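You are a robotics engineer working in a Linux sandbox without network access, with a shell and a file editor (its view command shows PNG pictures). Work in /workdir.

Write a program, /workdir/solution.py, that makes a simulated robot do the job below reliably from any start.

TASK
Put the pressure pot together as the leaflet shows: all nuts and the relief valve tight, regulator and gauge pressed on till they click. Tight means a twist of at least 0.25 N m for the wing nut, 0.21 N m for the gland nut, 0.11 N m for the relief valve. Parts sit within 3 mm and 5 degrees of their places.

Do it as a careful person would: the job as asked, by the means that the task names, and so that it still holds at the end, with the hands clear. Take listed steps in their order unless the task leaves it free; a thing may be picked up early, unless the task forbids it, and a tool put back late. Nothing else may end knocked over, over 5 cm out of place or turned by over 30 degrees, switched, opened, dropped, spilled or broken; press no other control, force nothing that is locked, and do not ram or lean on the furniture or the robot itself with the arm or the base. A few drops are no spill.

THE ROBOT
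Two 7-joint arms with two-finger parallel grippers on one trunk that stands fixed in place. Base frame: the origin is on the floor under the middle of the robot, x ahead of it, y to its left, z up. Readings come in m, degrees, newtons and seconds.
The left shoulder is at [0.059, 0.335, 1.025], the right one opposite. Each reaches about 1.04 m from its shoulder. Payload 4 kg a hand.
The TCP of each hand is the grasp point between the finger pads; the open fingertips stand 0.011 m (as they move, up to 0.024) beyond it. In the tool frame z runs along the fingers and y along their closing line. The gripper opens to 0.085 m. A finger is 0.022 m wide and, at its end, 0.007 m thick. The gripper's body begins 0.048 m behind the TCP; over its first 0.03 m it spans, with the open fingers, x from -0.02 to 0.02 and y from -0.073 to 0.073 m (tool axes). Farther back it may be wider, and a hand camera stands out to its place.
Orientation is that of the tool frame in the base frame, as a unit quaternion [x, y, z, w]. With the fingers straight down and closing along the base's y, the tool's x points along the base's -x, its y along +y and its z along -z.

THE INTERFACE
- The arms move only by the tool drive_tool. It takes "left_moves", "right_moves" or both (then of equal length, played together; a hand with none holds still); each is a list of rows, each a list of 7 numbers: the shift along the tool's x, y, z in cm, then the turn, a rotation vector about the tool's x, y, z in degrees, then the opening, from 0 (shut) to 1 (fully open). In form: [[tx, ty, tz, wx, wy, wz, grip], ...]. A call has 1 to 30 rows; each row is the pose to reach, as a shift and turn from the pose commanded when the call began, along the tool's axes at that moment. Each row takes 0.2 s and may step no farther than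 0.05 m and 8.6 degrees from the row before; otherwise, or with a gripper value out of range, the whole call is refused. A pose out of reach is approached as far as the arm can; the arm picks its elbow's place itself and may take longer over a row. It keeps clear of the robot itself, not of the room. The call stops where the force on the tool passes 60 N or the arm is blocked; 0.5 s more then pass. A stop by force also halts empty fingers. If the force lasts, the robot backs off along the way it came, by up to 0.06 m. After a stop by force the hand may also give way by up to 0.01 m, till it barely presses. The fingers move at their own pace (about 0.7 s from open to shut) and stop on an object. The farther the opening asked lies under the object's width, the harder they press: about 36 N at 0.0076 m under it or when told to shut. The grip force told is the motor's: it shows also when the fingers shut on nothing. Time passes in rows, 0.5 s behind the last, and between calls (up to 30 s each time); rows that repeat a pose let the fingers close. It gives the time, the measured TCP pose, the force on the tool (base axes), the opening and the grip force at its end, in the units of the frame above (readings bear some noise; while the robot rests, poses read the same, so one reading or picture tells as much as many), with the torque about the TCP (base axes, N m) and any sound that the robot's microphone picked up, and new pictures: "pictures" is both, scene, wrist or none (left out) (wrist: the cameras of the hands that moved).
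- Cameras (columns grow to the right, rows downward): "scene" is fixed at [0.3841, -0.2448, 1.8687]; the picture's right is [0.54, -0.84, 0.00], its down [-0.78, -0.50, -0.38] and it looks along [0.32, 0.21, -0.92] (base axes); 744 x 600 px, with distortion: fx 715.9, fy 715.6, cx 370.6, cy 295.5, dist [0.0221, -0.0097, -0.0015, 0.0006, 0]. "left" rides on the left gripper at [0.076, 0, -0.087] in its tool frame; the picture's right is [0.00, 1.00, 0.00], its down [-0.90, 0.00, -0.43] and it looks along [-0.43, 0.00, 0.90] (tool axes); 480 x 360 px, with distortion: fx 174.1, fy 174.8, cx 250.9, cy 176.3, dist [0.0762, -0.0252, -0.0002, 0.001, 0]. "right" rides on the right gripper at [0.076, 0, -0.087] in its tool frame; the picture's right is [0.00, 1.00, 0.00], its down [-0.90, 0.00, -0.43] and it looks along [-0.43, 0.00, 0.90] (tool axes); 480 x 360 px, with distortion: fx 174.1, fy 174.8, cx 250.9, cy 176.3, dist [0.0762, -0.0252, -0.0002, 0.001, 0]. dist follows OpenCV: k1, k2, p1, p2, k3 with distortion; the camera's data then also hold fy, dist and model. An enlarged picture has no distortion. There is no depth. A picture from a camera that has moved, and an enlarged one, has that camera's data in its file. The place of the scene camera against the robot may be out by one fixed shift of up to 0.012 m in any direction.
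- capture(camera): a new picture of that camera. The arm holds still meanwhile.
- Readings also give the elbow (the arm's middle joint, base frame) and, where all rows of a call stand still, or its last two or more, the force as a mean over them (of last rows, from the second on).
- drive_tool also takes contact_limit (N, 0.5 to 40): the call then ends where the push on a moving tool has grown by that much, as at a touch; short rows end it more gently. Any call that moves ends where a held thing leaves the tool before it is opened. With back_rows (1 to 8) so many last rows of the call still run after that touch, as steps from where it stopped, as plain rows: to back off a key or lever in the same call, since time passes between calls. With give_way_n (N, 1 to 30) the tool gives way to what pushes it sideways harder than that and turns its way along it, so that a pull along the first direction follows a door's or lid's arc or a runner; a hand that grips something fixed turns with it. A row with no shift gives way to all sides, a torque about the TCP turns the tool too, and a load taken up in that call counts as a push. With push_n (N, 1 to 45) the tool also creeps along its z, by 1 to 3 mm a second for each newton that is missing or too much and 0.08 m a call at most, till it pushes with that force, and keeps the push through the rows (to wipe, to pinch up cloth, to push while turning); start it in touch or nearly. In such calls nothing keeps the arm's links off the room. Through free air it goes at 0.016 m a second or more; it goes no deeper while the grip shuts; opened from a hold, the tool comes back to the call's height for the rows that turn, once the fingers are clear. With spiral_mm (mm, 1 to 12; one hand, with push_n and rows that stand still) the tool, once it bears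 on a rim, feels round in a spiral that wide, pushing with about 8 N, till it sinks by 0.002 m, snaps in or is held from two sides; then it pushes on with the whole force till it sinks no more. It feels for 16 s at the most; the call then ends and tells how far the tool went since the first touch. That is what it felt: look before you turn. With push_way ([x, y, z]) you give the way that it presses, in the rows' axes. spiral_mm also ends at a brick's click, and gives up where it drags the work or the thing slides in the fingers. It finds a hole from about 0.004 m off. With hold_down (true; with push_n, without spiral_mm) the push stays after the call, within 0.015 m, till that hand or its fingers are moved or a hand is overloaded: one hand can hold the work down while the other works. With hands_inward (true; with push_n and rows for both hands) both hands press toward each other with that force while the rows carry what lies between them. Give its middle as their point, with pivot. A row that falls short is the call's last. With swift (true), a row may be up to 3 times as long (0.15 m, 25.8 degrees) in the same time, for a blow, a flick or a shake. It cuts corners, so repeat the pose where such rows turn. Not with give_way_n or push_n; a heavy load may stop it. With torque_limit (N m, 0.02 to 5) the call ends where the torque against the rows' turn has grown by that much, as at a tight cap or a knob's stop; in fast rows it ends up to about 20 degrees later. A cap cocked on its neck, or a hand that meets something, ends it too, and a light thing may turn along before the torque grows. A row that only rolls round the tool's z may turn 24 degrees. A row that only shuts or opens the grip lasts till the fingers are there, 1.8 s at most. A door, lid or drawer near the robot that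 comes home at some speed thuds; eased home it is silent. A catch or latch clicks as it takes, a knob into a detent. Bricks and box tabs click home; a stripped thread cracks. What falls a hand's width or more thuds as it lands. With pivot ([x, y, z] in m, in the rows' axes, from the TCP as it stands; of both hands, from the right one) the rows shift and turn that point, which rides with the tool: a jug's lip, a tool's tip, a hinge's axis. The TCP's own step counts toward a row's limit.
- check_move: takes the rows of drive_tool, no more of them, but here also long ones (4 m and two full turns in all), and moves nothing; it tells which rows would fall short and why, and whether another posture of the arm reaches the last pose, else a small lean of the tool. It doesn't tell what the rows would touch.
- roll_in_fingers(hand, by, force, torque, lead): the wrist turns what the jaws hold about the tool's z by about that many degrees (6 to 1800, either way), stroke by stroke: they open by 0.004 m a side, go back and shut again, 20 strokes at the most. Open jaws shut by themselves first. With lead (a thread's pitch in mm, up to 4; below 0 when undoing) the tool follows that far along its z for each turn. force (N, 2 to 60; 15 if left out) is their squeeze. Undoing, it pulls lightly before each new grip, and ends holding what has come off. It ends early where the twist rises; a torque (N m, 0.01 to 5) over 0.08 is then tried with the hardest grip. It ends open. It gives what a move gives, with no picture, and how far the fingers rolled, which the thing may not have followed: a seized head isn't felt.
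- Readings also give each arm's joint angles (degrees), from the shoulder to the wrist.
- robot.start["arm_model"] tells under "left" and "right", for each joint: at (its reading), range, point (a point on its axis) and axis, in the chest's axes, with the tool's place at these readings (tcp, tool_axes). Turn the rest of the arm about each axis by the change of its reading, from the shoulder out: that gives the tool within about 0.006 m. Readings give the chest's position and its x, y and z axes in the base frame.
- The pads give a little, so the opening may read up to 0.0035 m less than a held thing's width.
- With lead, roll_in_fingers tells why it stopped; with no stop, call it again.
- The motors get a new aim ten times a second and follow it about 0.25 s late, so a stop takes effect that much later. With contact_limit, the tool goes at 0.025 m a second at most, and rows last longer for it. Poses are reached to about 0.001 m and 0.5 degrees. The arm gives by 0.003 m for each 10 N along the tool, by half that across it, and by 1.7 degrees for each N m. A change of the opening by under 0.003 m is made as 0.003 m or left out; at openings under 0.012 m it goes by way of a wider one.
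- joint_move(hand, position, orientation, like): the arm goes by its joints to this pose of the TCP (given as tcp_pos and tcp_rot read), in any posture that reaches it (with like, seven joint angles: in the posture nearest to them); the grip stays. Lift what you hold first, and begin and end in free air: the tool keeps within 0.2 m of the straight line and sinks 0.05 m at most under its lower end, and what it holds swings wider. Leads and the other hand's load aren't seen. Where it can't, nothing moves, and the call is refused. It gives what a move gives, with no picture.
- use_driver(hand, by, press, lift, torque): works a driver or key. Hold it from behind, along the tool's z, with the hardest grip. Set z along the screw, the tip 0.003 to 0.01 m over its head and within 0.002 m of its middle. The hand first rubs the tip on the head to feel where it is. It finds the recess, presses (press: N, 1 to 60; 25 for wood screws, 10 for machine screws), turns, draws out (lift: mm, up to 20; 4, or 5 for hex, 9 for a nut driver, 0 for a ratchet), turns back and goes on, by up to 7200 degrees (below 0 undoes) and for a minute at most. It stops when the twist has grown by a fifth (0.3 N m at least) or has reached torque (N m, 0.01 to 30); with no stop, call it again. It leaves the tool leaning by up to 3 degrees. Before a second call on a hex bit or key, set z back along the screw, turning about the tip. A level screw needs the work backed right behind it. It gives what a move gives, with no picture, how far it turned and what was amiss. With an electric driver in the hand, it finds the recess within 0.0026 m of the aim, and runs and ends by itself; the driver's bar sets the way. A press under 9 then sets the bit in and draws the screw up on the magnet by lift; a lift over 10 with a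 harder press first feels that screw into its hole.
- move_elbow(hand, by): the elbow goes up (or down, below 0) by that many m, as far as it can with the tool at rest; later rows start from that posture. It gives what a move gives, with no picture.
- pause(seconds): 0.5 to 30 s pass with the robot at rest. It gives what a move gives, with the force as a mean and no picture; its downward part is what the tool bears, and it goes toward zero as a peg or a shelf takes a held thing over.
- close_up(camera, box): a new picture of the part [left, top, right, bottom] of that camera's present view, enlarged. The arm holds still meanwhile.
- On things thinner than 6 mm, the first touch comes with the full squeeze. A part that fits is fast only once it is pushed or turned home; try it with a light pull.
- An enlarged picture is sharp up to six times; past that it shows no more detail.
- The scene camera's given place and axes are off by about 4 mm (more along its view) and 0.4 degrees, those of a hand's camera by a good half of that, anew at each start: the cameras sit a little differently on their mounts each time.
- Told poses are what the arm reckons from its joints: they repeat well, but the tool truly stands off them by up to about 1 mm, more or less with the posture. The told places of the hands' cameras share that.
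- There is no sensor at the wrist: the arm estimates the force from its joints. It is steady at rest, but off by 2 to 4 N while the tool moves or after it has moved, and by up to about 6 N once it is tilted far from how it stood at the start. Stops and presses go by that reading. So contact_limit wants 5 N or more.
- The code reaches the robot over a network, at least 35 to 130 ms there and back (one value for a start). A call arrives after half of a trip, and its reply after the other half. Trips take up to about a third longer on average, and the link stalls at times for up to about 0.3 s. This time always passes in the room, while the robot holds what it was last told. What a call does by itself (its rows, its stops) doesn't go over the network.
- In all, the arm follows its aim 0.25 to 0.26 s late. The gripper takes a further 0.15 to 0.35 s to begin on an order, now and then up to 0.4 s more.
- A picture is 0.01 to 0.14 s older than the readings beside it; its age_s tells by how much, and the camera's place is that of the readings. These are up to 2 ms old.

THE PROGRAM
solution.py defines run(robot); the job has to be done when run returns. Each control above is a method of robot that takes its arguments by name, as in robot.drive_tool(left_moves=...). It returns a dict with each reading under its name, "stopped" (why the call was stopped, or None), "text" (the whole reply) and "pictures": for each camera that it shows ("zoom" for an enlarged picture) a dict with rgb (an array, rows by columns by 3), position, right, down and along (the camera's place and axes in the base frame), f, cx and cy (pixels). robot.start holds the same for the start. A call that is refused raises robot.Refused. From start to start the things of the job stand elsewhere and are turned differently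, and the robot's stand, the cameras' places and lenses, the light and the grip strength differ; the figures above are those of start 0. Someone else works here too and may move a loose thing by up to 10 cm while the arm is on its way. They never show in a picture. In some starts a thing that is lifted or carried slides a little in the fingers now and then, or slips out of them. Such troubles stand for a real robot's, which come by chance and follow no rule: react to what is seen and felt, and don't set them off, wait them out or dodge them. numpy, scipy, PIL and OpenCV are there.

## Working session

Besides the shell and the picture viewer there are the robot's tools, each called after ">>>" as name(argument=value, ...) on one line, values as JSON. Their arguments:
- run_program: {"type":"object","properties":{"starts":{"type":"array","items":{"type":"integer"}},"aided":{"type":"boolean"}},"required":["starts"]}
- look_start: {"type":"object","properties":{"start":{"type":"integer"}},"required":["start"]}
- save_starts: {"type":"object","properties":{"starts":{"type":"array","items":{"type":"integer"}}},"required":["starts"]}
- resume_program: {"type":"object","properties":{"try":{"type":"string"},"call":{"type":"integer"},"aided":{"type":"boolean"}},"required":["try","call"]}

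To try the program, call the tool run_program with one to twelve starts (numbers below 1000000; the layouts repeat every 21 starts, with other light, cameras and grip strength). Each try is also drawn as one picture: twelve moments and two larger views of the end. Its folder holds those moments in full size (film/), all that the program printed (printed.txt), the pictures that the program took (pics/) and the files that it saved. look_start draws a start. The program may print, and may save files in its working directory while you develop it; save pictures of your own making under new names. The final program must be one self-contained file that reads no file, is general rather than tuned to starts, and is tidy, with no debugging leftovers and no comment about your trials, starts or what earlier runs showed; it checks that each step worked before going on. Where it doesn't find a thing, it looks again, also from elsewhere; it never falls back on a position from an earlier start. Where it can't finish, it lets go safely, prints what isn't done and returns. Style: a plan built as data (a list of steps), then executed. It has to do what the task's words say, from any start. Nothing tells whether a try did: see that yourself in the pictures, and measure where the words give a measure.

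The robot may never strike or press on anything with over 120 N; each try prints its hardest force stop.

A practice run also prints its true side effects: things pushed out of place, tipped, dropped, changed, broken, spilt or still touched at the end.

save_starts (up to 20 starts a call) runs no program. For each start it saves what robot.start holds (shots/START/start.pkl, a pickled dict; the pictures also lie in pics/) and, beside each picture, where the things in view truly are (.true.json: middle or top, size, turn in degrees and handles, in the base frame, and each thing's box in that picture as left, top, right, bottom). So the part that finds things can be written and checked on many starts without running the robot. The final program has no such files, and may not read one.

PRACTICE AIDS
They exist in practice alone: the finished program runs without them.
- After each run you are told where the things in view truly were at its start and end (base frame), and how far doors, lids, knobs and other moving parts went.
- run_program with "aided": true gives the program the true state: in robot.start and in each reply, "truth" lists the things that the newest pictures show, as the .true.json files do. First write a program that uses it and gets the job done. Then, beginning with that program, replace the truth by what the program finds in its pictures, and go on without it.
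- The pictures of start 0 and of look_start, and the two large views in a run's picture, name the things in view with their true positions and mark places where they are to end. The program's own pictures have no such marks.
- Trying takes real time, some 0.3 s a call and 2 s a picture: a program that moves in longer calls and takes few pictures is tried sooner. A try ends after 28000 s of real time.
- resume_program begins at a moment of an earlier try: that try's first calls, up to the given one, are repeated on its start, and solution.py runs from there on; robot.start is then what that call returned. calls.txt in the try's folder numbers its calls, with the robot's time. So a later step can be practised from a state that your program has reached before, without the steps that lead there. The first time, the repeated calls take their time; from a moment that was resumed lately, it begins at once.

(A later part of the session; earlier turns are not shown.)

>>> run_program(starts=[100,101,102,103,104,105,106,107,108,109,110,111], aided=true)

```text
start 100: the program ran to its end; ended at 554 s after 380 calls; force stops 0; side effects: none; picture: runs/027_start100/film.png
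truly, at the start (base frame, m): pressure pot middle [0.714, -0.023, 0.803], turned -95.0 degrees; pot liner middle [0.743, -0.218, 0.787], turned -87.0 degrees; lid gasket middle [0.758, -0.423, 0.754], turned -73.0 degrees; pot lid middle [0.799, 0.267, 0.757], turned -91.0 degrees; pick-up tube middle [0.57, 0.37, 0.824], turned -81.0 degrees; clamp washer middle [0.559, -0.184, 0.758], turned -96.0 degrees; clamp washer middle [0.552, -0.249, 0.758], turned -96.0 degrees; clamp washer middle [0.545, -0.314, 0.758], turned -96.0 degrees; wing nut middle [0.614, -0.19, 0.758], turned -96.0 degrees; wing nut middle [0.606, -0.255, 0.758], turned -96.0 degrees; wing nut middle [0.599, -0.32, 0.758], turned -96.0 degrees; gland nut middle [0.581, 0.308, 0.756], turned -81.0 degrees; relief valve middle [0.589, 0.257, 0.766], turned -81.0 degrees; air regulator middle [0.597, 0.209, 0.777], turned -81.0 degrees; air gauge middle [0.607, 0.143, 0.766], turned -81.0 degrees; nut board middle [0.58, -0.252, 0.748], turned -96.0 degrees
truly, at the end (base frame, m): pressure pot middle [0.57, 0.003, 0.803], turned -96.0 degrees; pot liner middle [0.667, -0.177, 0.793], turned -123.0 degrees; lid gasket middle [0.758, -0.423, 0.754], turned -73.0 degrees; pot lid middle [0.799, 0.267, 0.757], turned -91.0 degrees; pick-up tube middle [0.57, 0.37, 0.824], turned -81.0 degrees; clamp washer middle [0.559, -0.184, 0.758], turned -96.0 degrees; clamp washer middle [0.552, -0.248, 0.758], turned -96.0 degrees; clamp washer middle [0.545, -0.313, 0.758], turned -96.0 degrees; wing nut middle [0.599, -0.2, 0.758], turned -77.0 degrees; wing nut middle [0.607, -0.254, 0.758], turned -96.0 degrees; wing nut middle [0.6, -0.319, 0.758], turned -96.0 degrees; gland nut middle [0.581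, 0.308, 0.756], turned -81.0 degrees; relief valve middle [0.589, 0.257, 0.766], turned -81.0 degrees; air regulator middle [0.597, 0.209, 0.777], turned -81.0 degrees; air gauge middle [0.607, 0.143, 0.766], turned -81.0 degrees; fittings block middle [0.59, 0.252, 0.762], turned -81.0 degrees
trouble: the pot isn't where it was
trouble: the pot isn't where it was
trouble: the pot isn't where it was
trouble: the hand was stopped on its way
trouble: the liner doesn't go on
trouble: the liner doesn't go on
trouble: the liner doesn't go on
trouble: the liner doesn't go on
trouble: the liner doesn't go on
FAILED

start 101: the program ran to its end; ended at 262 s after 126 calls; force stops 0; side effects: none; picture: runs/027_start101/film.png
truly, at the start (base frame, m): pressure pot middle [0.764, 0.017, 0.803], turned -93.0 degrees; pot liner middle [0.869, -0.199, 0.787], turned -75.0 degrees; lid gasket middle [0.748, -0.393, 0.754], turned -87.0 degrees; pot lid middle [0.764, 0.289, 0.757], turned -104.0 degrees; pick-up tube middle [0.584, 0.376, 0.824], turned -90.0 degrees; clamp washer middle [0.543, -0.2, 0.758], turned -83.0 degrees; clamp washer middle [0.551, -0.264, 0.758], turned -83.0 degrees; clamp washer middle [0.56, -0.329, 0.758], turned -83.0 degrees; wing nut middle [0.598, -0.193, 0.758], turned -83.0 degrees; wing nut middle [0.606, -0.257, 0.758], turned -83.0 degrees; wing nut middle [0.614, -0.322, 0.758], turned -83.0 degrees; gland nut middle [0.583, 0.313, 0.756], turned -90.0 degrees; relief valve middle [0.583, 0.261, 0.766], turned -90.0 degrees; air regulator middle [0.583, 0.213, 0.777], turned -90.0 degrees; air gauge middle [0.583, 0.146, 0.766], turned -90.0 degrees; fittings block middle [0.583, 0.256, 0.762], turned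 -90.0 degrees
truly, at the end (base frame, m): pressure pot middle [0.568, -0.002, 0.803], turned -93.0 degrees; pot liner middle [0.869, -0.199, 0.787], turned -75.0 degrees; lid gasket middle [0.748, -0.393, 0.754], turned -87.0 degrees; pot lid middle [0.764, 0.289, 0.757], turned -104.0 degrees; pick-up tube middle [0.584, 0.376, 0.824], turned -90.0 degrees; clamp washer middle [0.543, -0.2, 0.758], turned -83.0 degrees; clamp washer middle [0.551, -0.264, 0.758], turned -83.0 degrees; clamp washer middle [0.56, -0.329, 0.758], turned -83.0 degrees; wing nut middle [0.598, -0.193, 0.758], turned -83.0 degrees; wing nut middle [0.606, -0.257, 0.758], turned -83.0 degrees; wing nut middle [0.614, -0.322, 0.758], turned -83.0 degrees; gland nut middle [0.583, 0.313, 0.756], turned -90.0 degrees; relief valve middle [0.583, 0.261, 0.766], turned -90.0 degrees; air regulator middle [0.583, 0.213, 0.777], turned -90.0 degrees; air gauge middle [0.583, 0.146, 0.766], turned -90.0 degrees; fittings block middle [0.583, 0.256, 0.762], turned -90.0 degrees
trouble: the pot isn't where it was
trouble: the pot isn't where it was
trouble: the pot isn't where it was
trouble: can't find the pot
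trouble: the pot isn't where it was
trouble: can't find the pot
FAILED

start 102: the program ran to its end; ended at 230 s after 136 calls; force stops 0; side effects: none; picture: runs/027_start102/film.png
truly, at the start (base frame, m): pressure pot middle [0.68, -0.018, 0.803], turned -82.0 degrees; pot liner middle [0.755, -0.213, 0.787], turned -85.0 degrees; lid gasket middle [0.827, -0.379, 0.754], turned -85.0 degrees; pot lid middle [0.826, 0.257, 0.757], turned -85.0 degrees; pick-up tube middle [0.595, 0.432, 0.824], turned -75.0 degrees; clamp washer middle [0.558, -0.212, 0.758], turned -84.0 degrees; clamp washer middle [0.564, -0.277, 0.758], turned -84.0 degrees; clamp washer middle [0.571, -0.342, 0.758], turned -84.0 degrees; wing nut middle [0.612, -0.207, 0.758], turned -84.0 degrees; wing nut middle [0.619, -0.271, 0.758], turned -84.0 degrees; wing nut middle [0.626, -0.336, 0.758], turned -84.0 degrees; gland nut middle [0.611, 0.371, 0.756], turned -75.0 degrees; relief valve middle [0.625, 0.321, 0.766], turned -75.0 degrees; air regulator middle [0.637, 0.274, 0.777], turned -75.0 degrees; air gauge middle [0.655, 0.21, 0.766], turned -75.0 degrees; nut board middle [0.592, -0.274, 0.748], turned -84.0 degrees
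truly, at the end (base frame, m): pressure pot middle [0.576, -0.017, 0.803], turned -83.0 degrees; pot liner middle [0.575, -0.017, 0.792], turned -138.0 degrees; lid gasket middle [0.812, -0.369, 0.753], turned -70.0 degrees; pot lid middle [0.826, 0.257, 0.757], turned -85.0 degrees; pick-up tube middle [0.595, 0.432, 0.824], turned -75.0 degrees; clamp washer middle [0.558, -0.212, 0.758], turned -84.0 degrees; clamp washer middle [0.564, -0.277, 0.758], turned -84.0 degrees; clamp washer middle [0.571, -0.342, 0.758], turned -84.0 degrees; wing nut middle [0.612, -0.207, 0.758], turned -84.0 degrees; wing nut middle [0.619, -0.271, 0.758], turned -84.0 degrees; wing nut middle [0.626, -0.336, 0.758], turned -84.0 degrees; gland nut middle [0.611, 0.371, 0.756], turned -75.0 degrees; relief valve middle [0.625, 0.321, 0.766], turned -75.0 degrees; air regulator middle [0.637, 0.274, 0.777], turned -75.0 degrees; air gauge middle [0.655, 0.21, 0.766], turned -75.0 degrees; fittings block middle [0.626, 0.316, 0.762], turned -75.0 degrees
trouble: the fingers didn't close on the gasket
trouble: the fingers didn't close on the gasket
trouble: the fingers didn't close on the gasket
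trouble: the gasket isn't where it was
trouble: the gasket isn't where it was
trouble: the gasket isn't where it was
FAILED

start 103: the program ran to its end; ended at 273 s after 166 calls; force stops 0; side effects: none; picture: runs/027_start103/film.png
truly, at the start (base frame, m): pressure pot middle [0.763, -0.016, 0.803], turned -101.0 degrees; pot liner middle [0.765, -0.219, 0.787], turned -87.0 degrees; lid gasket middle [0.806, -0.386, 0.754], turned -86.0 degrees; pot lid middle [0.757, 0.216, 0.757], turned -93.0 degrees; pick-up tube middle [0.604, 0.43, 0.824], turned -95.0 degrees; clamp washer middle [0.587, -0.193, 0.758], turned -88.0 degrees; clamp washer middle [0.59, -0.258, 0.758], turned -88.0 degrees; clamp washer middle [0.592, -0.323, 0.758], turned -88.0 degrees; wing nut middle [0.642, -0.191, 0.758], turned -88.0 degrees; wing nut middle [0.645, -0.256, 0.758], turned -88.0 degrees; wing nut middle [0.647, -0.321, 0.758], turned -88.0 degrees; gland nut middle [0.599, 0.367, 0.756], turned -95.0 degrees; relief valve middle [0.595, 0.315, 0.766], turned -95.0 degrees; air regulator middle [0.591, 0.267, 0.777], turned -95.0 degrees; air gauge middle [0.586, 0.201, 0.766], turned -95.0 degrees; fittings block middle [0.595, 0.31, 0.762], turned -95.0 degrees
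truly, at the end (base frame, m): pressure pot middle [0.576, 0.0, 0.803], turned -102.0 degrees; pot liner middle [0.575, 0.0, 0.792], turned 4.0 degrees; lid gasket middle [0.833, -0.399, 0.754], turned -87.0 degrees; pot lid middle [0.757, 0.216, 0.757], turned -93.0 degrees; pick-up tube middle [0.604, 0.43, 0.824], turned -95.0 degrees; clamp washer middle [0.587, -0.193, 0.758], turned -88.0 degrees; clamp washer middle [0.59, -0.258, 0.758], turned -88.0 degrees; clamp washer middle [0.592, -0.323, 0.758], turned -88.0 degrees; wing nut middle [0.642, -0.191, 0.758], turned -88.0 degrees; wing nut middle [0.645, -0.256, 0.758], turned -88.0 degrees; wing nut middle [0.647, -0.321, 0.758], turned -88.0 degrees; gland nut middle [0.599, 0.367, 0.756], turned -95.0 degrees; relief valve middle [0.595, 0.315, 0.766], turned -95.0 degrees; air regulator middle [0.591, 0.267, 0.777], turned -95.0 degrees; air gauge middle [0.586, 0.201, 0.766], turned -95.0 degrees; fittings block middle [0.595, 0.31, 0.762], turned -95.0 degrees
trouble: the fingers didn't close on the gasket
trouble: the hand was stopped on its way
trouble: the fingers didn't close on the gasket
trouble: the fingers didn't close on the gasket
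trouble: the fingers didn't close on the gasket
trouble: the fingers didn't close on the gasket
FAILED

start 104: the program ran to its end; ended at 330 s after 214 calls; force stops 0; side effects: none; picture: runs/027_start104/film.png
truly, at the start (base frame, m): pressure pot middle [0.695, -0.003, 0.803], turned -82.0 degrees; pot liner middle [0.818, -0.215, 0.787], turned -93.0 degrees; lid gasket middle [0.817, -0.414, 0.754], turned -78.0 degrees; pot lid middle [0.762, 0.263, 0.757], turned -79.0 degrees; pick-up tube middle [0.585, 0.429, 0.824], turned -88.0 degrees; clamp washer middle [0.551, -0.207, 0.758], turned -88.0 degrees; clamp washer middle [0.554, -0.272, 0.758], turned -88.0 degrees; clamp washer middle [0.556, -0.337, 0.758], turned -88.0 degrees; wing nut middle [0.606, -0.205, 0.758], turned -88.0 degrees; wing nut middle [0.609, -0.27, 0.758], turned -88.0 degrees; wing nut middle [0.611, -0.335, 0.758], turned -88.0 degrees; gland nut middle [0.587, 0.366, 0.756], turned -88.0 degrees; relief valve middle [0.589, 0.314, 0.766], turned -88.0 degrees; air regulator middle [0.59, 0.265, 0.777], turned -88.0 degrees; air gauge middle [0.592, 0.199, 0.766], turned -88.0 degrees; nut board middle [0.582, -0.271, 0.748], turned -88.0 degrees
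truly, at the end (base frame, m): pressure pot middle [0.581, -0.004, 0.803], turned -82.0 degrees; pot liner middle [0.58, -0.003, 0.792], turned -55.0 degrees; lid gasket middle [0.57, -0.025, 0.85], turned -99.0 degrees; pot lid middle [0.762, 0.263, 0.757], turned -79.0 degrees; pick-up tube middle [0.585, 0.429, 0.824], turned -88.0 degrees; clamp washer middle [0.551, -0.207, 0.758], turned -88.0 degrees; clamp washer middle [0.554, -0.272, 0.758], turned -88.0 degrees; clamp washer middle [0.556, -0.337, 0.758], turned -88.0 degrees; wing nut middle [0.606, -0.205, 0.758], turned -88.0 degrees; wing nut middle [0.609, -0.27, 0.758], turned -88.0 degrees; wing nut middle [0.611, -0.335, 0.758], turned -88.0 degrees; gland nut middle [0.587, 0.366, 0.756], turned -88.0 degrees; relief valve middle [0.589, 0.314, 0.766], turned -88.0 degrees; air regulator middle [0.59, 0.265, 0.777], turned -88.0 degrees; air gauge middle [0.592, 0.199, 0.766], turned -88.0 degrees; fittings block middle [0.589, 0.309, 0.762], turned -88.0 degrees
trouble: the gasket isn't where it was
trouble: can't find the gasket
trouble: the fingers didn't close on the gasket
trouble: the pot isn't where it was
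trouble: can't find the pot
trouble: the pot isn't where it was
FAILED

start 105: the program ran to its end; ended at 66 s after 30 calls; force stops 0; side effects: none; picture: runs/027_start105/film.png
truly, at the start (base frame, m): pressure pot middle [0.706, -0.014, 0.803], turned -100.0 degrees; pot liner middle [0.755, -0.214, 0.787], turned -103.0 degrees; lid gasket middle [0.812, -0.411, 0.754], turned -69.0 degrees; pot lid middle [0.787, 0.264, 0.757], turned -114.0 degrees; pick-up tube middle [0.569, 0.38, 0.824], turned -90.0 degrees; clamp washer middle [0.554, -0.224, 0.758], turned -83.0 degrees; clamp washer middle [0.561, -0.289, 0.758], turned -83.0 degrees; clamp washer middle [0.568, -0.354, 0.758], turned -83.0 degrees; wing nut middle [0.608, -0.218, 0.758], turned -83.0 degrees; wing nut middle [0.616, -0.283, 0.758], turned -83.0 degrees; wing nut middle [0.623, -0.347, 0.758], turned -83.0 degrees; gland nut middle [0.569, 0.317, 0.756], turned -90.0 degrees; relief valve middle [0.569, 0.265, 0.766], turned -90.0 degrees; air regulator middle [0.568, 0.217, 0.777], turned -90.0 degrees; air gauge middle [0.568, 0.15, 0.766], turned -90.0 degrees; fittings block middle [0.569, 0.26, 0.762], turned -90.0 degrees
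truly, at the end (base frame, m): pressure pot middle [0.706, -0.014, 0.803], turned -100.0 degrees; pot liner middle [0.755, -0.214, 0.787], turned -103.0 degrees; lid gasket middle [0.812, -0.411, 0.754], turned -69.0 degrees; pot lid middle [0.787, 0.264, 0.757], turned -114.0 degrees; pick-up tube middle [0.569, 0.38, 0.824], turned -90.0 degrees; clamp washer middle [0.554, -0.224, 0.758], turned -83.0 degrees; clamp washer middle [0.561, -0.289, 0.758], turned -83.0 degrees; clamp washer middle [0.568, -0.354, 0.758], turned -83.0 degrees; wing nut middle [0.608, -0.218, 0.758], turned -83.0 degrees; wing nut middle [0.616, -0.283, 0.758], turned -83.0 degrees; wing nut middle [0.623, -0.347, 0.758], turned -83.0 degrees; gland nut middle [0.569, 0.317, 0.756], turned -90.0 degrees; relief valve middle [0.569, 0.265, 0.766], turned -90.0 degrees; air regulator middle [0.568, 0.217, 0.777], turned -90.0 degrees; air gauge middle [0.568, 0.15, 0.766], turned -90.0 degrees; fittings block middle [0.569, 0.26, 0.762], turned -90.0 degrees
FAILED

start 106: the program ran to its end; ended at 198 s after 103 calls; force stops 0; side effects: none; picture: runs/027_start106/film.png
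truly, at the start (base frame, m): pressure pot middle [0.672, -0.01, 0.803], turned -75.0 degrees; pot liner middle [0.815, -0.222, 0.787], turned -91.0 degrees; lid gasket middle [0.789, -0.395, 0.754], turned -97.0 degrees; pot lid middle [0.779, 0.258, 0.757], turned -88.0 degrees; pick-up tube middle [0.626, 0.429, 0.824], turned -94.0 degrees; clamp washer middle [0.557, -0.217, 0.758], turned -80.0 degrees; clamp washer middle [0.569, -0.281, 0.758], turned -80.0 degrees; clamp washer middle [0.581, -0.345, 0.758], turned -80.0 degrees; wing nut middle [0.612, -0.207, 0.758], turned -80.0 degrees; wing nut middle [0.623, -0.271, 0.758], turned -80.0 degrees; wing nut middle [0.635, -0.335, 0.758], turned -80.0 degrees; gland nut middle [0.622, 0.366, 0.756], turned -94.0 degrees; relief valve middle [0.618, 0.314, 0.766], turned -94.0 degrees; air regulator middle [0.615, 0.266, 0.777], turned -94.0 degrees; air gauge middle [0.611, 0.199, 0.766], turned -94.0 degrees; nut board middle [0.597, -0.276, 0.748], turned -80.0 degrees
truly, at the end (base frame, m): pressure pot middle [0.672, -0.01, 0.803], turned -75.0 degrees; pot liner middle [0.815, -0.222, 0.787], turned -91.0 degrees; lid gasket middle [0.789, -0.395, 0.754], turned -97.0 degrees; pot lid middle [0.779, 0.258, 0.757], turned -88.0 degrees; pick-up tube middle [0.626, 0.429, 0.824], turned -94.0 degrees; clamp washer middle [0.557, -0.217, 0.758], turned -80.0 degrees; clamp washer middle [0.569, -0.281, 0.758], turned -80.0 degrees; clamp washer middle [0.581, -0.345, 0.758], turned -80.0 degrees; wing nut middle [0.612, -0.207, 0.758], turned -80.0 degrees; wing nut middle [0.623, -0.271, 0.758], turned -80.0 degrees; wing nut middle [0.635, -0.335, 0.758], turned -80.0 degrees; gland nut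 middle [0.622, 0.366, 0.756], turned -94.0 degrees; relief valve middle [0.618, 0.314, 0.766], turned -94.0 degrees; air regulator middle [0.615, 0.266, 0.777], turned -94.0 degrees; air gauge middle [0.611, 0.199, 0.766], turned -94.0 degrees; fittings block middle [0.618, 0.309, 0.762], turned -94.0 degrees
trouble: the pot isn't where it was
trouble: the pot isn't where it was
trouble: the pot isn't where it was
trouble: can't find the pot
trouble: the pot isn't where it was
trouble: can't find the pot
FAILED

start 107: the program ran to its end; ended at 249 s after 157 calls; force stops 0; side effects: none; picture: runs/027_start107/film.png
truly, at the start (base frame, m): pressure pot middle [0.684, -0.013, 0.803], turned -80.0 degrees; pot liner middle [0.776, -0.209, 0.787], turned -93.0 degrees; lid gasket middle [0.811, -0.389, 0.754], turned -100.0 degrees; pot lid middle [0.774, 0.227, 0.757], turned -79.0 degrees; pick-up tube middle [0.598, 0.385, 0.824], turned -104.0 degrees; clamp washer middle [0.555, -0.216, 0.758], turned -98.0 degrees; clamp washer middle [0.546, -0.281, 0.758], turned -98.0 degrees; clamp washer middle [0.537, -0.345, 0.758], turned -98.0 degrees; wing nut middle [0.609, -0.224, 0.758], turned -98.0 degrees; wing nut middle [0.6, -0.288, 0.758], turned -98.0 degrees; wing nut middle [0.591, -0.353, 0.758], turned -98.0 degrees; gland nut middle [0.583, 0.324, 0.756], turned -104.0 degrees; relief valve middle [0.571, 0.274, 0.766], turned -104.0 degrees; air regulator middle [0.559, 0.226, 0.777], turned -104.0 degrees; air gauge middle [0.543, 0.162, 0.766], turned -104.0 degrees; nut board middle [0.574, -0.285, 0.748], turned -98.0 degrees
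truly, at the end (base frame, m): pressure pot middle [0.575, -0.018, 0.803], turned -79.0 degrees; pot liner middle [0.575, -0.018, 0.792], turned -9.0 degrees; lid gasket middle [0.815, -0.398, 0.754], turned -100.0 degrees; pot lid middle [0.774, 0.227, 0.757], turned -79.0 degrees; pick-up tube middle [0.598, 0.385, 0.824], turned -104.0 degrees; clamp washer middle [0.555, -0.216, 0.758], turned -98.0 degrees; clamp washer middle [0.546, -0.281, 0.758], turned -98.0 degrees; clamp washer middle [0.537, -0.345, 0.758], turned -98.0 degrees; wing nut middle [0.609, -0.224, 0.758], turned -98.0 degrees; wing nut middle [0.6, -0.288, 0.758], turned -98.0 degrees; wing nut middle [0.591, -0.353, 0.758], turned -98.0 degrees; gland nut middle [0.583, 0.324, 0.756], turned -104.0 degrees; relief valve middle [0.571, 0.274, 0.766], turned -104.0 degrees; air regulator middle [0.559, 0.226, 0.777], turned -104.0 degrees; air gauge middle [0.543, 0.162, 0.766], turned -104.0 degrees; fittings block middle [0.569, 0.269, 0.762], turned -104.0 degrees
trouble: the hand was stopped on its way
trouble: the fingers didn't close on the gasket
trouble: the fingers didn't close on the gasket
trouble: the fingers didn't close on the gasket
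trouble: the fingers didn't close on the gasket
trouble: the fingers didn't close on the gasket
FAILED

start 108: the program ran to its end; ended at 273 s after 160 calls; force stops 0; side effects: none; picture: runs/027_start108/film.png
truly, at the start (base frame, m): pressure pot middle [0.68, 0.002, 0.803], turned -86.0 degrees; pot liner middle [0.784, -0.181, 0.787], turned -91.0 degrees; lid gasket middle [0.773, -0.396, 0.754], turned -89.0 degrees; pot lid middle [0.773, 0.281, 0.757], turned -106.0 degrees; pick-up tube middle [0.587, 0.424, 0.824], turned -93.0 degrees; clamp washer middle [0.581, -0.189, 0.758], turned -85.0 degrees; clamp washer middle [0.587, -0.254, 0.758], turned -85.0 degrees; clamp washer middle [0.592, -0.319, 0.758], turned -85.0 degrees; wing nut middle [0.636, -0.185, 0.758], turned -85.0 degrees; wing nut middle [0.642, -0.249, 0.758], turned -85.0 degrees; wing nut middle [0.647, -0.314, 0.758], turned -85.0 degrees; gland nut middle [0.584, 0.361, 0.756], turned -93.0 degrees; relief valve middle [0.581, 0.309, 0.766], turned -93.0 degrees; air regulator middle [0.579, 0.261, 0.777], turned -93.0 degrees; air gauge middle [0.575, 0.194, 0.766], turned -93.0 degrees; nut board middle [0.615, -0.252, 0.748], turned -85.0 degrees
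truly, at the end (base frame, m): pressure pot middle [0.576, -0.013, 0.803], turned -86.0 degrees; pot liner middle [0.577, -0.013, 0.792], turned -88.0 degrees; lid gasket middle [0.769, -0.399, 0.754], turned -88.0 degrees; pot lid middle [0.773, 0.281, 0.757], turned -106.0 degrees; pick-up tube middle [0.587, 0.424, 0.824], turned -93.0 degrees; clamp washer middle [0.581, -0.189, 0.758], turned -85.0 degrees; clamp washer middle [0.587, -0.254, 0.758], turned -85.0 degrees; clamp washer middle [0.592, -0.319, 0.758], turned -85.0 degrees; wing nut middle [0.636, -0.185, 0.758], turned -85.0 degrees; wing nut middle [0.642, -0.249, 0.758], turned -85.0 degrees; wing nut middle [0.647, -0.314, 0.758], turned -85.0 degrees; gland nut middle [0.584, 0.361, 0.756], turned -93.0 degrees; relief valve middle [0.581, 0.309, 0.766], turned -93.0 degrees; air regulator middle [0.579, 0.261, 0.777], turned -93.0 degrees; air gauge middle [0.575, 0.194, 0.766], turned -93.0 degrees; fittings block middle [0.581, 0.304, 0.762], turned -93.0 degrees
trouble: the fingers didn't close on the gasket
trouble: the fingers didn't close on the gasket
trouble: the fingers didn't close on the gasket
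trouble: the fingers didn't close on the gasket
trouble: the fingers didn't close on the gasket
trouble: the fingers didn't close on the gasket
FAILED

start 109: the program ran to its end; ended at 266 s after 164 calls; force stops 0; side effects: none; picture: runs/027_start109/film.png
truly, at the start (base frame, m): pressure pot middle [0.679, -0.015, 0.803], turned -84.0 degrees; pot liner middle [0.783, -0.222, 0.787], turned -90.0 degrees; lid gasket middle [0.793, -0.406, 0.754], turned -92.0 degrees; pot lid middle [0.768, 0.297, 0.757], turned -83.0 degrees; pick-up tube middle [0.542, 0.419, 0.824], turned -81.0 degrees; clamp washer middle [0.587, -0.198, 0.758], turned -91.0 degrees; clamp washer middle [0.586, -0.263, 0.758], turned -91.0 degrees; clamp washer middle [0.586, -0.328, 0.758], turned -91.0 degrees; wing nut middle [0.642, -0.198, 0.758], turned -91.0 degrees; wing nut middle [0.641, -0.263, 0.758], turned -91.0 degrees; wing nut middle [0.641, -0.328, 0.758], turned -91.0 degrees; gland nut middle [0.552, 0.357, 0.756], turned -81.0 degrees; relief valve middle [0.56, 0.306, 0.766], turned -81.0 degrees; air regulator middle [0.567, 0.258, 0.777], turned -81.0 degrees; air gauge middle [0.577, 0.192, 0.766], turned -81.0 degrees; fittings block middle [0.56, 0.301, 0.762], turned -81.0 degrees
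truly, at the end (base frame, m): pressure pot middle [0.577, -0.014, 0.803], turned -84.0 degrees; pot liner middle [0.575, -0.014, 0.792], turned -129.0 degrees; lid gasket middle [0.787, -0.39, 0.754], turned -79.0 degrees; pot lid middle [0.768, 0.297, 0.757], turned -83.0 degrees; pick-up tube middle [0.542, 0.419, 0.824], turned -81.0 degrees; clamp washer middle [0.587, -0.198, 0.758], turned -91.0 degrees; clamp washer middle [0.586, -0.263, 0.758], turned -91.0 degrees; clamp washer middle [0.586, -0.328, 0.758], turned -91.0 degrees; wing nut middle [0.642, -0.198, 0.758], turned -91.0 degrees; wing nut middle [0.641, -0.263, 0.758], turned -91.0 degrees; wing nut middle [0.641, -0.328, 0.758], turned -91.0 degrees; gland nut middle [0.552, 0.357, 0.756], turned -81.0 degrees; relief valve middle [0.56, 0.306, 0.766], turned -81.0 degrees; air regulator middle [0.567, 0.258, 0.777], turned -81.0 degrees; air gauge middle [0.577, 0.192, 0.766], turned -81.0 degrees; fittings block middle [0.56, 0.301, 0.762], turned -81.0 degrees
trouble: the gasket slipped out of the fingers
trouble: the fingers didn't close on the gasket
trouble: the gasket isn't where it was
trouble: the fingers didn't close on the gasket
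trouble: the gasket isn't where it was
trouble: the gasket isn't where it was
FAILED

start 110: the program ran to its end; ended at 367 s after 233 calls; force stops 0; side effects: none; picture: runs/027_start110/film.png
truly, at the start (base frame, m): pressure pot middle [0.672, -0.011, 0.803], turned -89.0 degrees; pot liner middle [0.763, -0.197, 0.787], turned -95.0 degrees; lid gasket middle [0.779, -0.389, 0.754], turned -94.0 degrees; pot lid middle [0.826, 0.274, 0.757], turned -88.0 degrees; pick-up tube middle [0.637, 0.436, 0.824], turned -98.0 degrees; clamp washer middle [0.58, -0.198, 0.758], turned -94.0 degrees; clamp washer middle [0.576, -0.263, 0.758], turned -94.0 degrees; clamp washer middle [0.571, -0.328, 0.758], turned -94.0 degrees; wing nut middle [0.635, -0.202, 0.758], turned -94.0 degrees; wing nut middle [0.631, -0.267, 0.758], turned -94.0 degrees; wing nut middle [0.626, -0.332, 0.758], turned -94.0 degrees; gland nut middle [0.628, 0.373, 0.756], turned -98.0 degrees; relief valve middle [0.621, 0.322, 0.766], turned -98.0 degrees; air regulator middle [0.614, 0.274, 0.777], turned -98.0 degrees; air gauge middle [0.604, 0.208, 0.766], turned -98.0 degrees; fittings block middle [0.62, 0.317, 0.762], turned -98.0 degrees
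truly, at the end (base frame, m): pressure pot middle [0.577, -0.009, 0.803], turned -89.0 degrees; pot liner middle [0.577, -0.01, 0.792], turned -1.0 degrees; lid gasket middle [0.577, -0.008, 0.842], turned -16.0 degrees; pot lid middle [0.578, -0.01, 0.861], turned -89.0 degrees; pick-up tube middle [0.637, 0.436, 0.824], turned -98.0 degrees; clamp washer middle [0.581, -0.213, 0.75], turned -83.0 degrees; clamp washer middle [0.576, -0.26, 0.758], turned -94.0 degrees; clamp washer middle [0.571, -0.325, 0.758], turned -94.0 degrees; wing nut middle [0.636, -0.199, 0.758], turned -94.0 degrees; wing nut middle [0.631, -0.264, 0.758], turned -94.0 degrees; wing nut middle [0.626, -0.329, 0.758], turned -94.0 degrees; gland nut middle [0.628, 0.373, 0.756], turned -98.0 degrees; relief valve middle [0.621, 0.322, 0.766], turned -98.0 degrees; air regulator middle [0.614, 0.274, 0.777], turned -98.0 degrees; air gauge middle [0.604, 0.208, 0.766], turned -98.0 degrees; fittings block middle [0.62, 0.317, 0.762], turned -98.0 degrees
trouble: the fingers didn't close on the gasket
trouble: the fingers didn't close on the washer
trouble: the fingers met something beside the washer
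trouble: the fingers met something beside the washer
trouble: the fingers met something beside the washer
trouble: the fingers met something beside the washer
trouble: the fingers met something beside the washer
FAILED

start 111: the program ran to its end; ended at 279 s after 167 calls; force stops 0; side effects: none; picture: runs/027_start111/film.png
truly, at the start (base frame, m): pressure pot middle [0.692, -0.007, 0.803], turned -92.0 degrees; pot liner middle [0.755, -0.208, 0.787], turned -79.0 degrees; lid gasket middle [0.768, -0.389, 0.754], turned -99.0 degrees; pot lid middle [0.775, 0.247, 0.757], turned -69.0 degrees; pick-up tube middle [0.564, 0.419, 0.824], turned -82.0 degrees; clamp washer middle [0.527, -0.22, 0.758], turned -84.0 degrees; clamp washer middle [0.534, -0.284, 0.758], turned -84.0 degrees; clamp washer middle [0.54, -0.349, 0.758], turned -84.0 degrees; wing nut middle [0.582, -0.214, 0.758], turned -84.0 degrees; wing nut middle [0.588, -0.279, 0.758], turned -84.0 degrees; wing nut middle [0.595, -0.344, 0.758], turned -84.0 degrees; gland nut middle [0.573, 0.357, 0.756], turned -82.0 degrees; relief valve middle [0.58, 0.305, 0.766], turned -82.0 degrees; air regulator middle [0.587, 0.257, 0.777], turned -82.0 degrees; air gauge middle [0.597, 0.191, 0.766], turned -82.0 degrees; nut board middle [0.561, -0.282, 0.748], turned -84.0 degrees
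truly, at the end (base frame, m): pressure pot middle [0.576, -0.006, 0.803], turned -93.0 degrees; pot liner middle [0.576, -0.007, 0.792], turned -6.0 degrees; lid gasket middle [0.576, -0.004, 0.842], turned -39.0 degrees; pot lid middle [0.775, 0.247, 0.757], turned -69.0 degrees; pick-up tube middle [0.564, 0.419, 0.824], turned -82.0 degrees; clamp washer middle [0.527, -0.22, 0.758], turned -84.0 degrees; clamp washer middle [0.534, -0.284, 0.758], turned -84.0 degrees; clamp washer middle [0.54, -0.349, 0.758], turned -84.0 degrees; wing nut middle [0.582, -0.214, 0.758], turned -84.0 degrees; wing nut middle [0.588, -0.279, 0.758], turned -84.0 degrees; wing nut middle [0.595, -0.344, 0.758], turned -84.0 degrees; gland nut middle [0.573, 0.357, 0.756], turned -82.0 degrees; relief valve middle [0.58, 0.305, 0.766], turned -82.0 degrees; air regulator middle [0.587, 0.257, 0.777], turned -82.0 degrees; air gauge middle [0.597, 0.191, 0.766], turned -82.0 degrees; fittings block middle [0.581, 0.3, 0.762], turned -82.0 degrees
trouble: the gasket doesn't lie flat
trouble: the fingers didn't close on the gasket
trouble: the fingers didn't close on the gasket
trouble: the fingers didn't close on the gasket
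trouble: the fingers didn't close on the gasket
trouble: the fingers didn't close on the gasket
FAILED
```

```bash
cd /workdir; ls; ls runs | tail -20; wc -l src/*
```

```text
__pycache__
dev
pics
runs
shots
solution.py
src
start0
020_start31
020_start8
021_start8
022_start8
023_start8
024_start8
025_start8
026_start8
027_start100
027_start101
027_start102
027_start103
027_start104
027_start105
027_start106
027_start107
027_start108
027_start109
027_start110
027_start111
   83 src/10_head.py
  143 src/20_shapes.py
  221 src/30_vision.py
  228 src/40_hand.py
   64 src/50_plan.py
  172 src/60_bench.py
  545 src/70_job.py
   13 src/80_run.py
 1469 total
```

```bash
cd /workdir; cat src/10_head.py src/20_shapes.py
```

```text
"""Puts the pressure pot together as its leaflet shows."""
import re
from contextlib import suppress
from dataclasses import dataclass, field
from functools import lru_cache
from itertools import product

import cv2
import numpy as np
from scipy.ndimage import gaussian_filter1d, map_coordinates
from scipy.spatial.transform import Rotation

MM = 0.001
UP = np.array([0.0, 0.0, 1.0])
BALL = np.vstack([np.eye(3), -np.eye(3)])
BENCH = 0.74


# ---------------------------------------------------------------- poses

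def unit(v):
    v = np.asarray(v, float)
    return v / np.maximum(np.linalg.norm(v, axis=-1, keepdims=True), 1e-12)


def turn(axis, degrees):
    return Rotation.from_rotvec(np.asarray(axis, float) * degrees, degrees=True).as_matrix()


def heading(v):
    return float(np.degrees(np.arctan2(v[1], v[0])))


def toward(degrees):
    return np.array([np.cos(np.radians(degrees)), np.sin(np.radians(degrees)), 0.0])


def wrap(degrees, period=360.0):
    return (degrees + period / 2) % period - period / 2


def flat(v):
    """The length of a vector as seen from above."""
    return float(np.hypot(v[0], v[1]))


class Pose:
    """A frame: its origin p and its axes R (columns)."""

    def __init__(self, p=(0, 0, 0), R=None):
        self.p = np.array(p, float)
        self.R = np.eye(3) if R is None else np.array(R, float)

    @staticmethod
    def upright(p, yaw=0.0):
        return Pose(p, turn(UP, yaw))

    def __matmul__(self, other):
        return Pose(self(other.p), self.R @ other.R)

    def __call__(self, points):
        return np.asarray(points, float) @ self.R.T + self.p

    def inverse(self):
        return Pose(-self.R.T @ self.p, self.R.T)

    def shifted(self, by):
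        return Pose(self.p + by, self.R)

    def at_height(self, z):
        return Pose([*self.p[:2], z], self.R)

    def turned(self, R):
        return Pose(self.p, R @ self.R)

    @property
    def yaw(self):
        return heading(self.R[:, 0])

    @property
    def tilt(self):
        return float(np.degrees(np.arccos(np.clip(self.R[2, 2], -1, 1))))

# ---------------------------------------------------------------- what the parts look like
# Sizes are in mm, from the middle of a part's underside. An edge has a look: the cue (a colour
# measure) that steps across it, and whether that is higher or lower inside. It may show only on
# the side of the part that is near the camera, or only on the far one.

LIGHTER, DARKER, RED, NOT_RED, BLUE, BRASS, NOT_BRASS = (0, 1), (0, -1), (1, 1), (1, -1), (2, 1), (3, 1), (3, -1)
ANY = (-1, 0)
ALL, NEAR, FAR = 0, 1, -1


def edge_rows(points, along, outward, look, side):
    return np.column_stack([points * MM, unit(along), unit(outward), np.tile([*look, side], (len(points), 1))])


def ring(z, r, look, side=ALL, at=(0, 0), n=None):
    n = n or int(np.clip(5 * r, 24, 120))
    a = (np.arange(n) + 0.5) * 2 * np.pi / n
    out = np.column_stack([np.cos(a), np.sin(a), 0 * a])
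    return edge_rows(out * r + [*at, z], np.cross(UP, out), out, look, side)


def line(a, b, outward, look, side=ALL, n=6):
    a, b = np.array(a, float), np.array(b, float)
    points = a + (b - a) * ((np.arange(n) + 0.5) / n)[:, None]
    return edge_rows(points, np.tile(b - a, (n, 1)), np.tile(outward, (n, 1)), look, side)


def drum(z0, z1, r, look, at=(0, 0)):
    """The outline of an upright cylinder."""
    return np.vstack([ring(z1, r, look, FAR, at), ring(z0, r, look, NEAR, at)])


def bore(z0, z1, r, look):
    """The outline of what shows through a hole."""
    return np.vstack([ring(z1, r, look, NEAR), ring(z0, r, look, FAR)])


def hexagon(z, r, at):
    corners = [toward(a) * r + [*at, z] for a in range(0, 420, 60)]
    return np.vstack([line(p + 0.1 * (q - p), q + 0.1 * (p - q), np.cross(q - p, UP), ANY, n=5)
                      for p, q in zip(corners, corners[1:])])


def wings():
    corners = [(15, 4), (19, 14), (15, 19.7), (10, 18)]
    return np.vstack([line((x, s * r0, z0), (x, s * r1, z1), (x, 0, 0), ANY, n=5)
                      for s in (1, -1) for x in (2, -2) for (r0, z0), (r1, z1) in zip(corners, corners[1:])])


def raised(edges, z):
    return edges + np.eye(edges.shape[1])[2] * z * MM


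@dataclass
class Shape:
    body: np.ndarray                     # edges that look the same however the part is turned
    solids: list                         # upright cylinders (x, y, r, z0, z1)
    marks: np.ndarray = None             # edges that tell how it is turned
    flanks: list = field(default_factory=list)   # (x, y, r, z0, z1, look): sides of cylinders
    period: float = 360.0
    sketch: np.ndarray = None            # edges to search by, where the body's are too fine for that

    def __post_init__(self):
        self.solids = np.array(self.solids, float).reshape(-1, 5) * MM
        self.radius = float(max(np.hypot(x, y) + r for x, y, r, _, _ in self.solids))
        self.height = float(self.solids[:, 4].max())

    @property
    def plain(self):
        """The same part as it looks from afar."""
        return Shape(self.body if self.sketch is None else self.sketch, self.solids / MM)

    def near(self, at, radius):
        """The same part with only the marks round one spot."""
        return Shape(self.marks[np.hypot(*(self.marks[:, :2] / MM - at[:2]).T) < radius], self.solids / MM)


STUDS = [tuple(toward(a)[:2] * 83) for a in (0, 120, -120)]
PIN, VALVE_PORT, REGULATOR_PORT, GAUGE_PORT = (-86.4, 0), (-45, 0), (24, 38), (24, -38)
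PORTS = {VALVE_PORT: (5, 23.5), REGULATOR_PORT: (5.7, 27), GAUGE_PORT: (4, 27)}      # radius and top
LID_SEAT = 104
NEEDLE, ACROSS_NEEDLE = toward(135), toward(225)
STUD_TIPS = [ring(125.5, 2.95, ANY, at=at) for at in STUDS]
LID_RIM = ring(6, 95.2, LIGHTER, FAR, n=160)
LID_MARKS = np.vstack([ring(6, 8, RED, at=PIN), ring(33.3, 5.4, DARKER), ring(34, 6.2, DARKER)]
                      + [hexagon(14, 10.5, at) for at in PORTS]
                      + [ring(top, r - 1.1, ANY, at=at) for at, (r, top) in PORTS.items()])
LID_SOLIDS = [(0, 0, 95.2, 0, 6), (0, 0, 13, 6, 25), (0, 0, 10, 25, 33.3)] + [(*at, 9, 6, 14) for at in PORTS] \
    + [(*at, r, 14, top - 0.5) for at, (r, top) in PORTS.items()]
POT_SOLIDS = [(0, 0, 65, 0, 94), (0, 0, 95, 94, 100), (*PIN, 3, 100, 111.3)] + [(*at, 4, 100, 123) for at in STUDS]

SHAPES = {
    "pot": Shape(
        np.vstack([ring(100, 95.05, LIGHTER, FAR, n=160), ring(94.5, 95.7, LIGHTER, NEAR)]), POT_SOLIDS,
        np.vstack([drum(100, 111.3, 3, RED, PIN)] + STUD_TIPS), [(*PIN, 3, 101, 110.5, RED)]),
    "liner": Shape(
        np.vstack([ring(95, 61.1, LIGHTER, FAR), ring(95, 59.2, DARKER), ring(95, 61.1, ANY, NEAR)]),
        [(0, 0, 60.5, 0, 95)]),
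    "gasket": Shape(
        np.vstack([drum(0.3, 3.7, 76.3, RED), bore(0.3, 3.7, 66, NOT_RED)]),
        [(*(toward(a)[:2] * 71), 5, 0, 4) for a in range(0, 360, 10)]),
    "lid": Shape(
        np.vstack([LID_RIM, ring(0.5, 95.7, LIGHTER, NEAR)]), LID_SOLIDS,
        np.vstack([LID_MARKS] + [ring(6, 4.5, DARKER, at=at) for at in STUDS])),
    "closed pot": Shape(
        raised(LID_RIM, LID_SEAT),
        POT_SOLIDS + [(x, y, r, z0 + LID_SEAT, z1 + LID_SEAT) for x, y, r, z0, z1 in LID_SOLIDS],
        np.vstack([raised(LID_MARKS, LID_SEAT)] + STUD_TIPS)),
    "washer": Shape(
        np.vstack([drum(0.3, 3.4, 10.93, DARKER), ring(4, 10.4, LIGHTER), ring(4, 4.95, DARKER),
                   ring(3.4, 4.38, LIGHTER, NEAR)]), [(0, 0, 11, 0, 4)],
        sketch=np.vstack([drum(0.3, 3.4, 10.93, ANY), ring(3.4, 4.38, ANY)])),
    "wing nut": Shape(
        np.vstack([ring(10.3, 4.31, DARKER, n=48), ring(11, 7.9, ANY)]),
        [(0, 0, 8.5, 0, 10.4)] + [(0, y, 2.2, 4, 19) for y in (-17, -14, -11, 11, 14, 17)],
        wings(), period=180.0),
    "tube": Shape(
        np.vstack([ring(152, 2.93, DARKER, n=36), ring(152, 4.5, LIGHTER, n=36), ring(150.1, 5.96, ANY, FAR),
                   ring(126.2, 8.8, ANY), ring(121.8, 8.6, ANY, NEAR)]),
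        [(0, 0, 5, 0, 122), (0, 0, 8.8, 122, 126), (0, 0, 6, 126, 150.5), (0, 0, 4.5, 150.5, 152)],
        flanks=[(0, 0, 6, 130, 149, ANY), (0, 0, 5, 3, 115, ANY)]),
    "gland nut": Shape(
        np.vstack([ring(15.3, 7.15, DARKER, n=48), ring(15.3, 14.93, ANY),
                   ring(15.1, 15.3, BRASS, FAR), ring(0.6, 15.5, BRASS, NEAR)]), [(0, 0, 15.5, 0, 15.3)]),
    "valve": Shape(
        np.vstack([ring(33.9, 7.54, RED, FAR), ring(26.6, 6.7, RED, NEAR), ring(22, 9.92, BRASS, FAR),
                   ring(0.7, 10, BRASS, NEAR)]),
        [(0, 0, 10, 0, 22), (0, 0, 7.5, 27, 34), (0, 0, 6, 22, 36)],
        flanks=[(0, 0, 10, 2, 21, BRASS), (0, 0, 7.5, 28, 33, RED)]),
    "regulator": Shape(
        np.vstack([ring(58, 11, LIGHTER), ring(55.6, 13.2, BLUE, FAR), ring(40.5, 13.9, BLUE, NEAR),
                   ring(18.8, 14.87, DARKER, NEAR)]),
        [(0, 0, 11, 0, 18), (0, 0, 15, 18, 39), (0, 0, 13.3, 39, 56), (0, 0, 11, 56, 58), (0, 23, 4, 24, 32)],
        np.vstack([line((x, 17, 28), (x, 27, 28), (x, 0, 0), NOT_BRASS, n=10) for x in (4.4, -4.4)]
                  + [line((-3, 28, 29), (3, 28, 29), (0, 1, 0), NOT_BRASS)]),
        [(0, 0, 14, 42, 54, BLUE), (0, 0, 15, 20, 37, DARKER)]),
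    "gauge": Shape(
        np.vstack([ring(37.3, 17.97, LIGHTER), drum(20, 36, 20.4, DARKER)]),
        [(0, 0, 11, 0, 19), (0, 0, 20.5, 19, 36)],
        np.vstack([line(NEEDLE * 3 + side * 0.45 + UP * 37.3, NEEDLE * 13 + side * 0.45 + UP * 37.3, side, DARKER, n=14)
                   for side in (ACROSS_NEEDLE, -ACROSS_NEEDLE)])),
}
```

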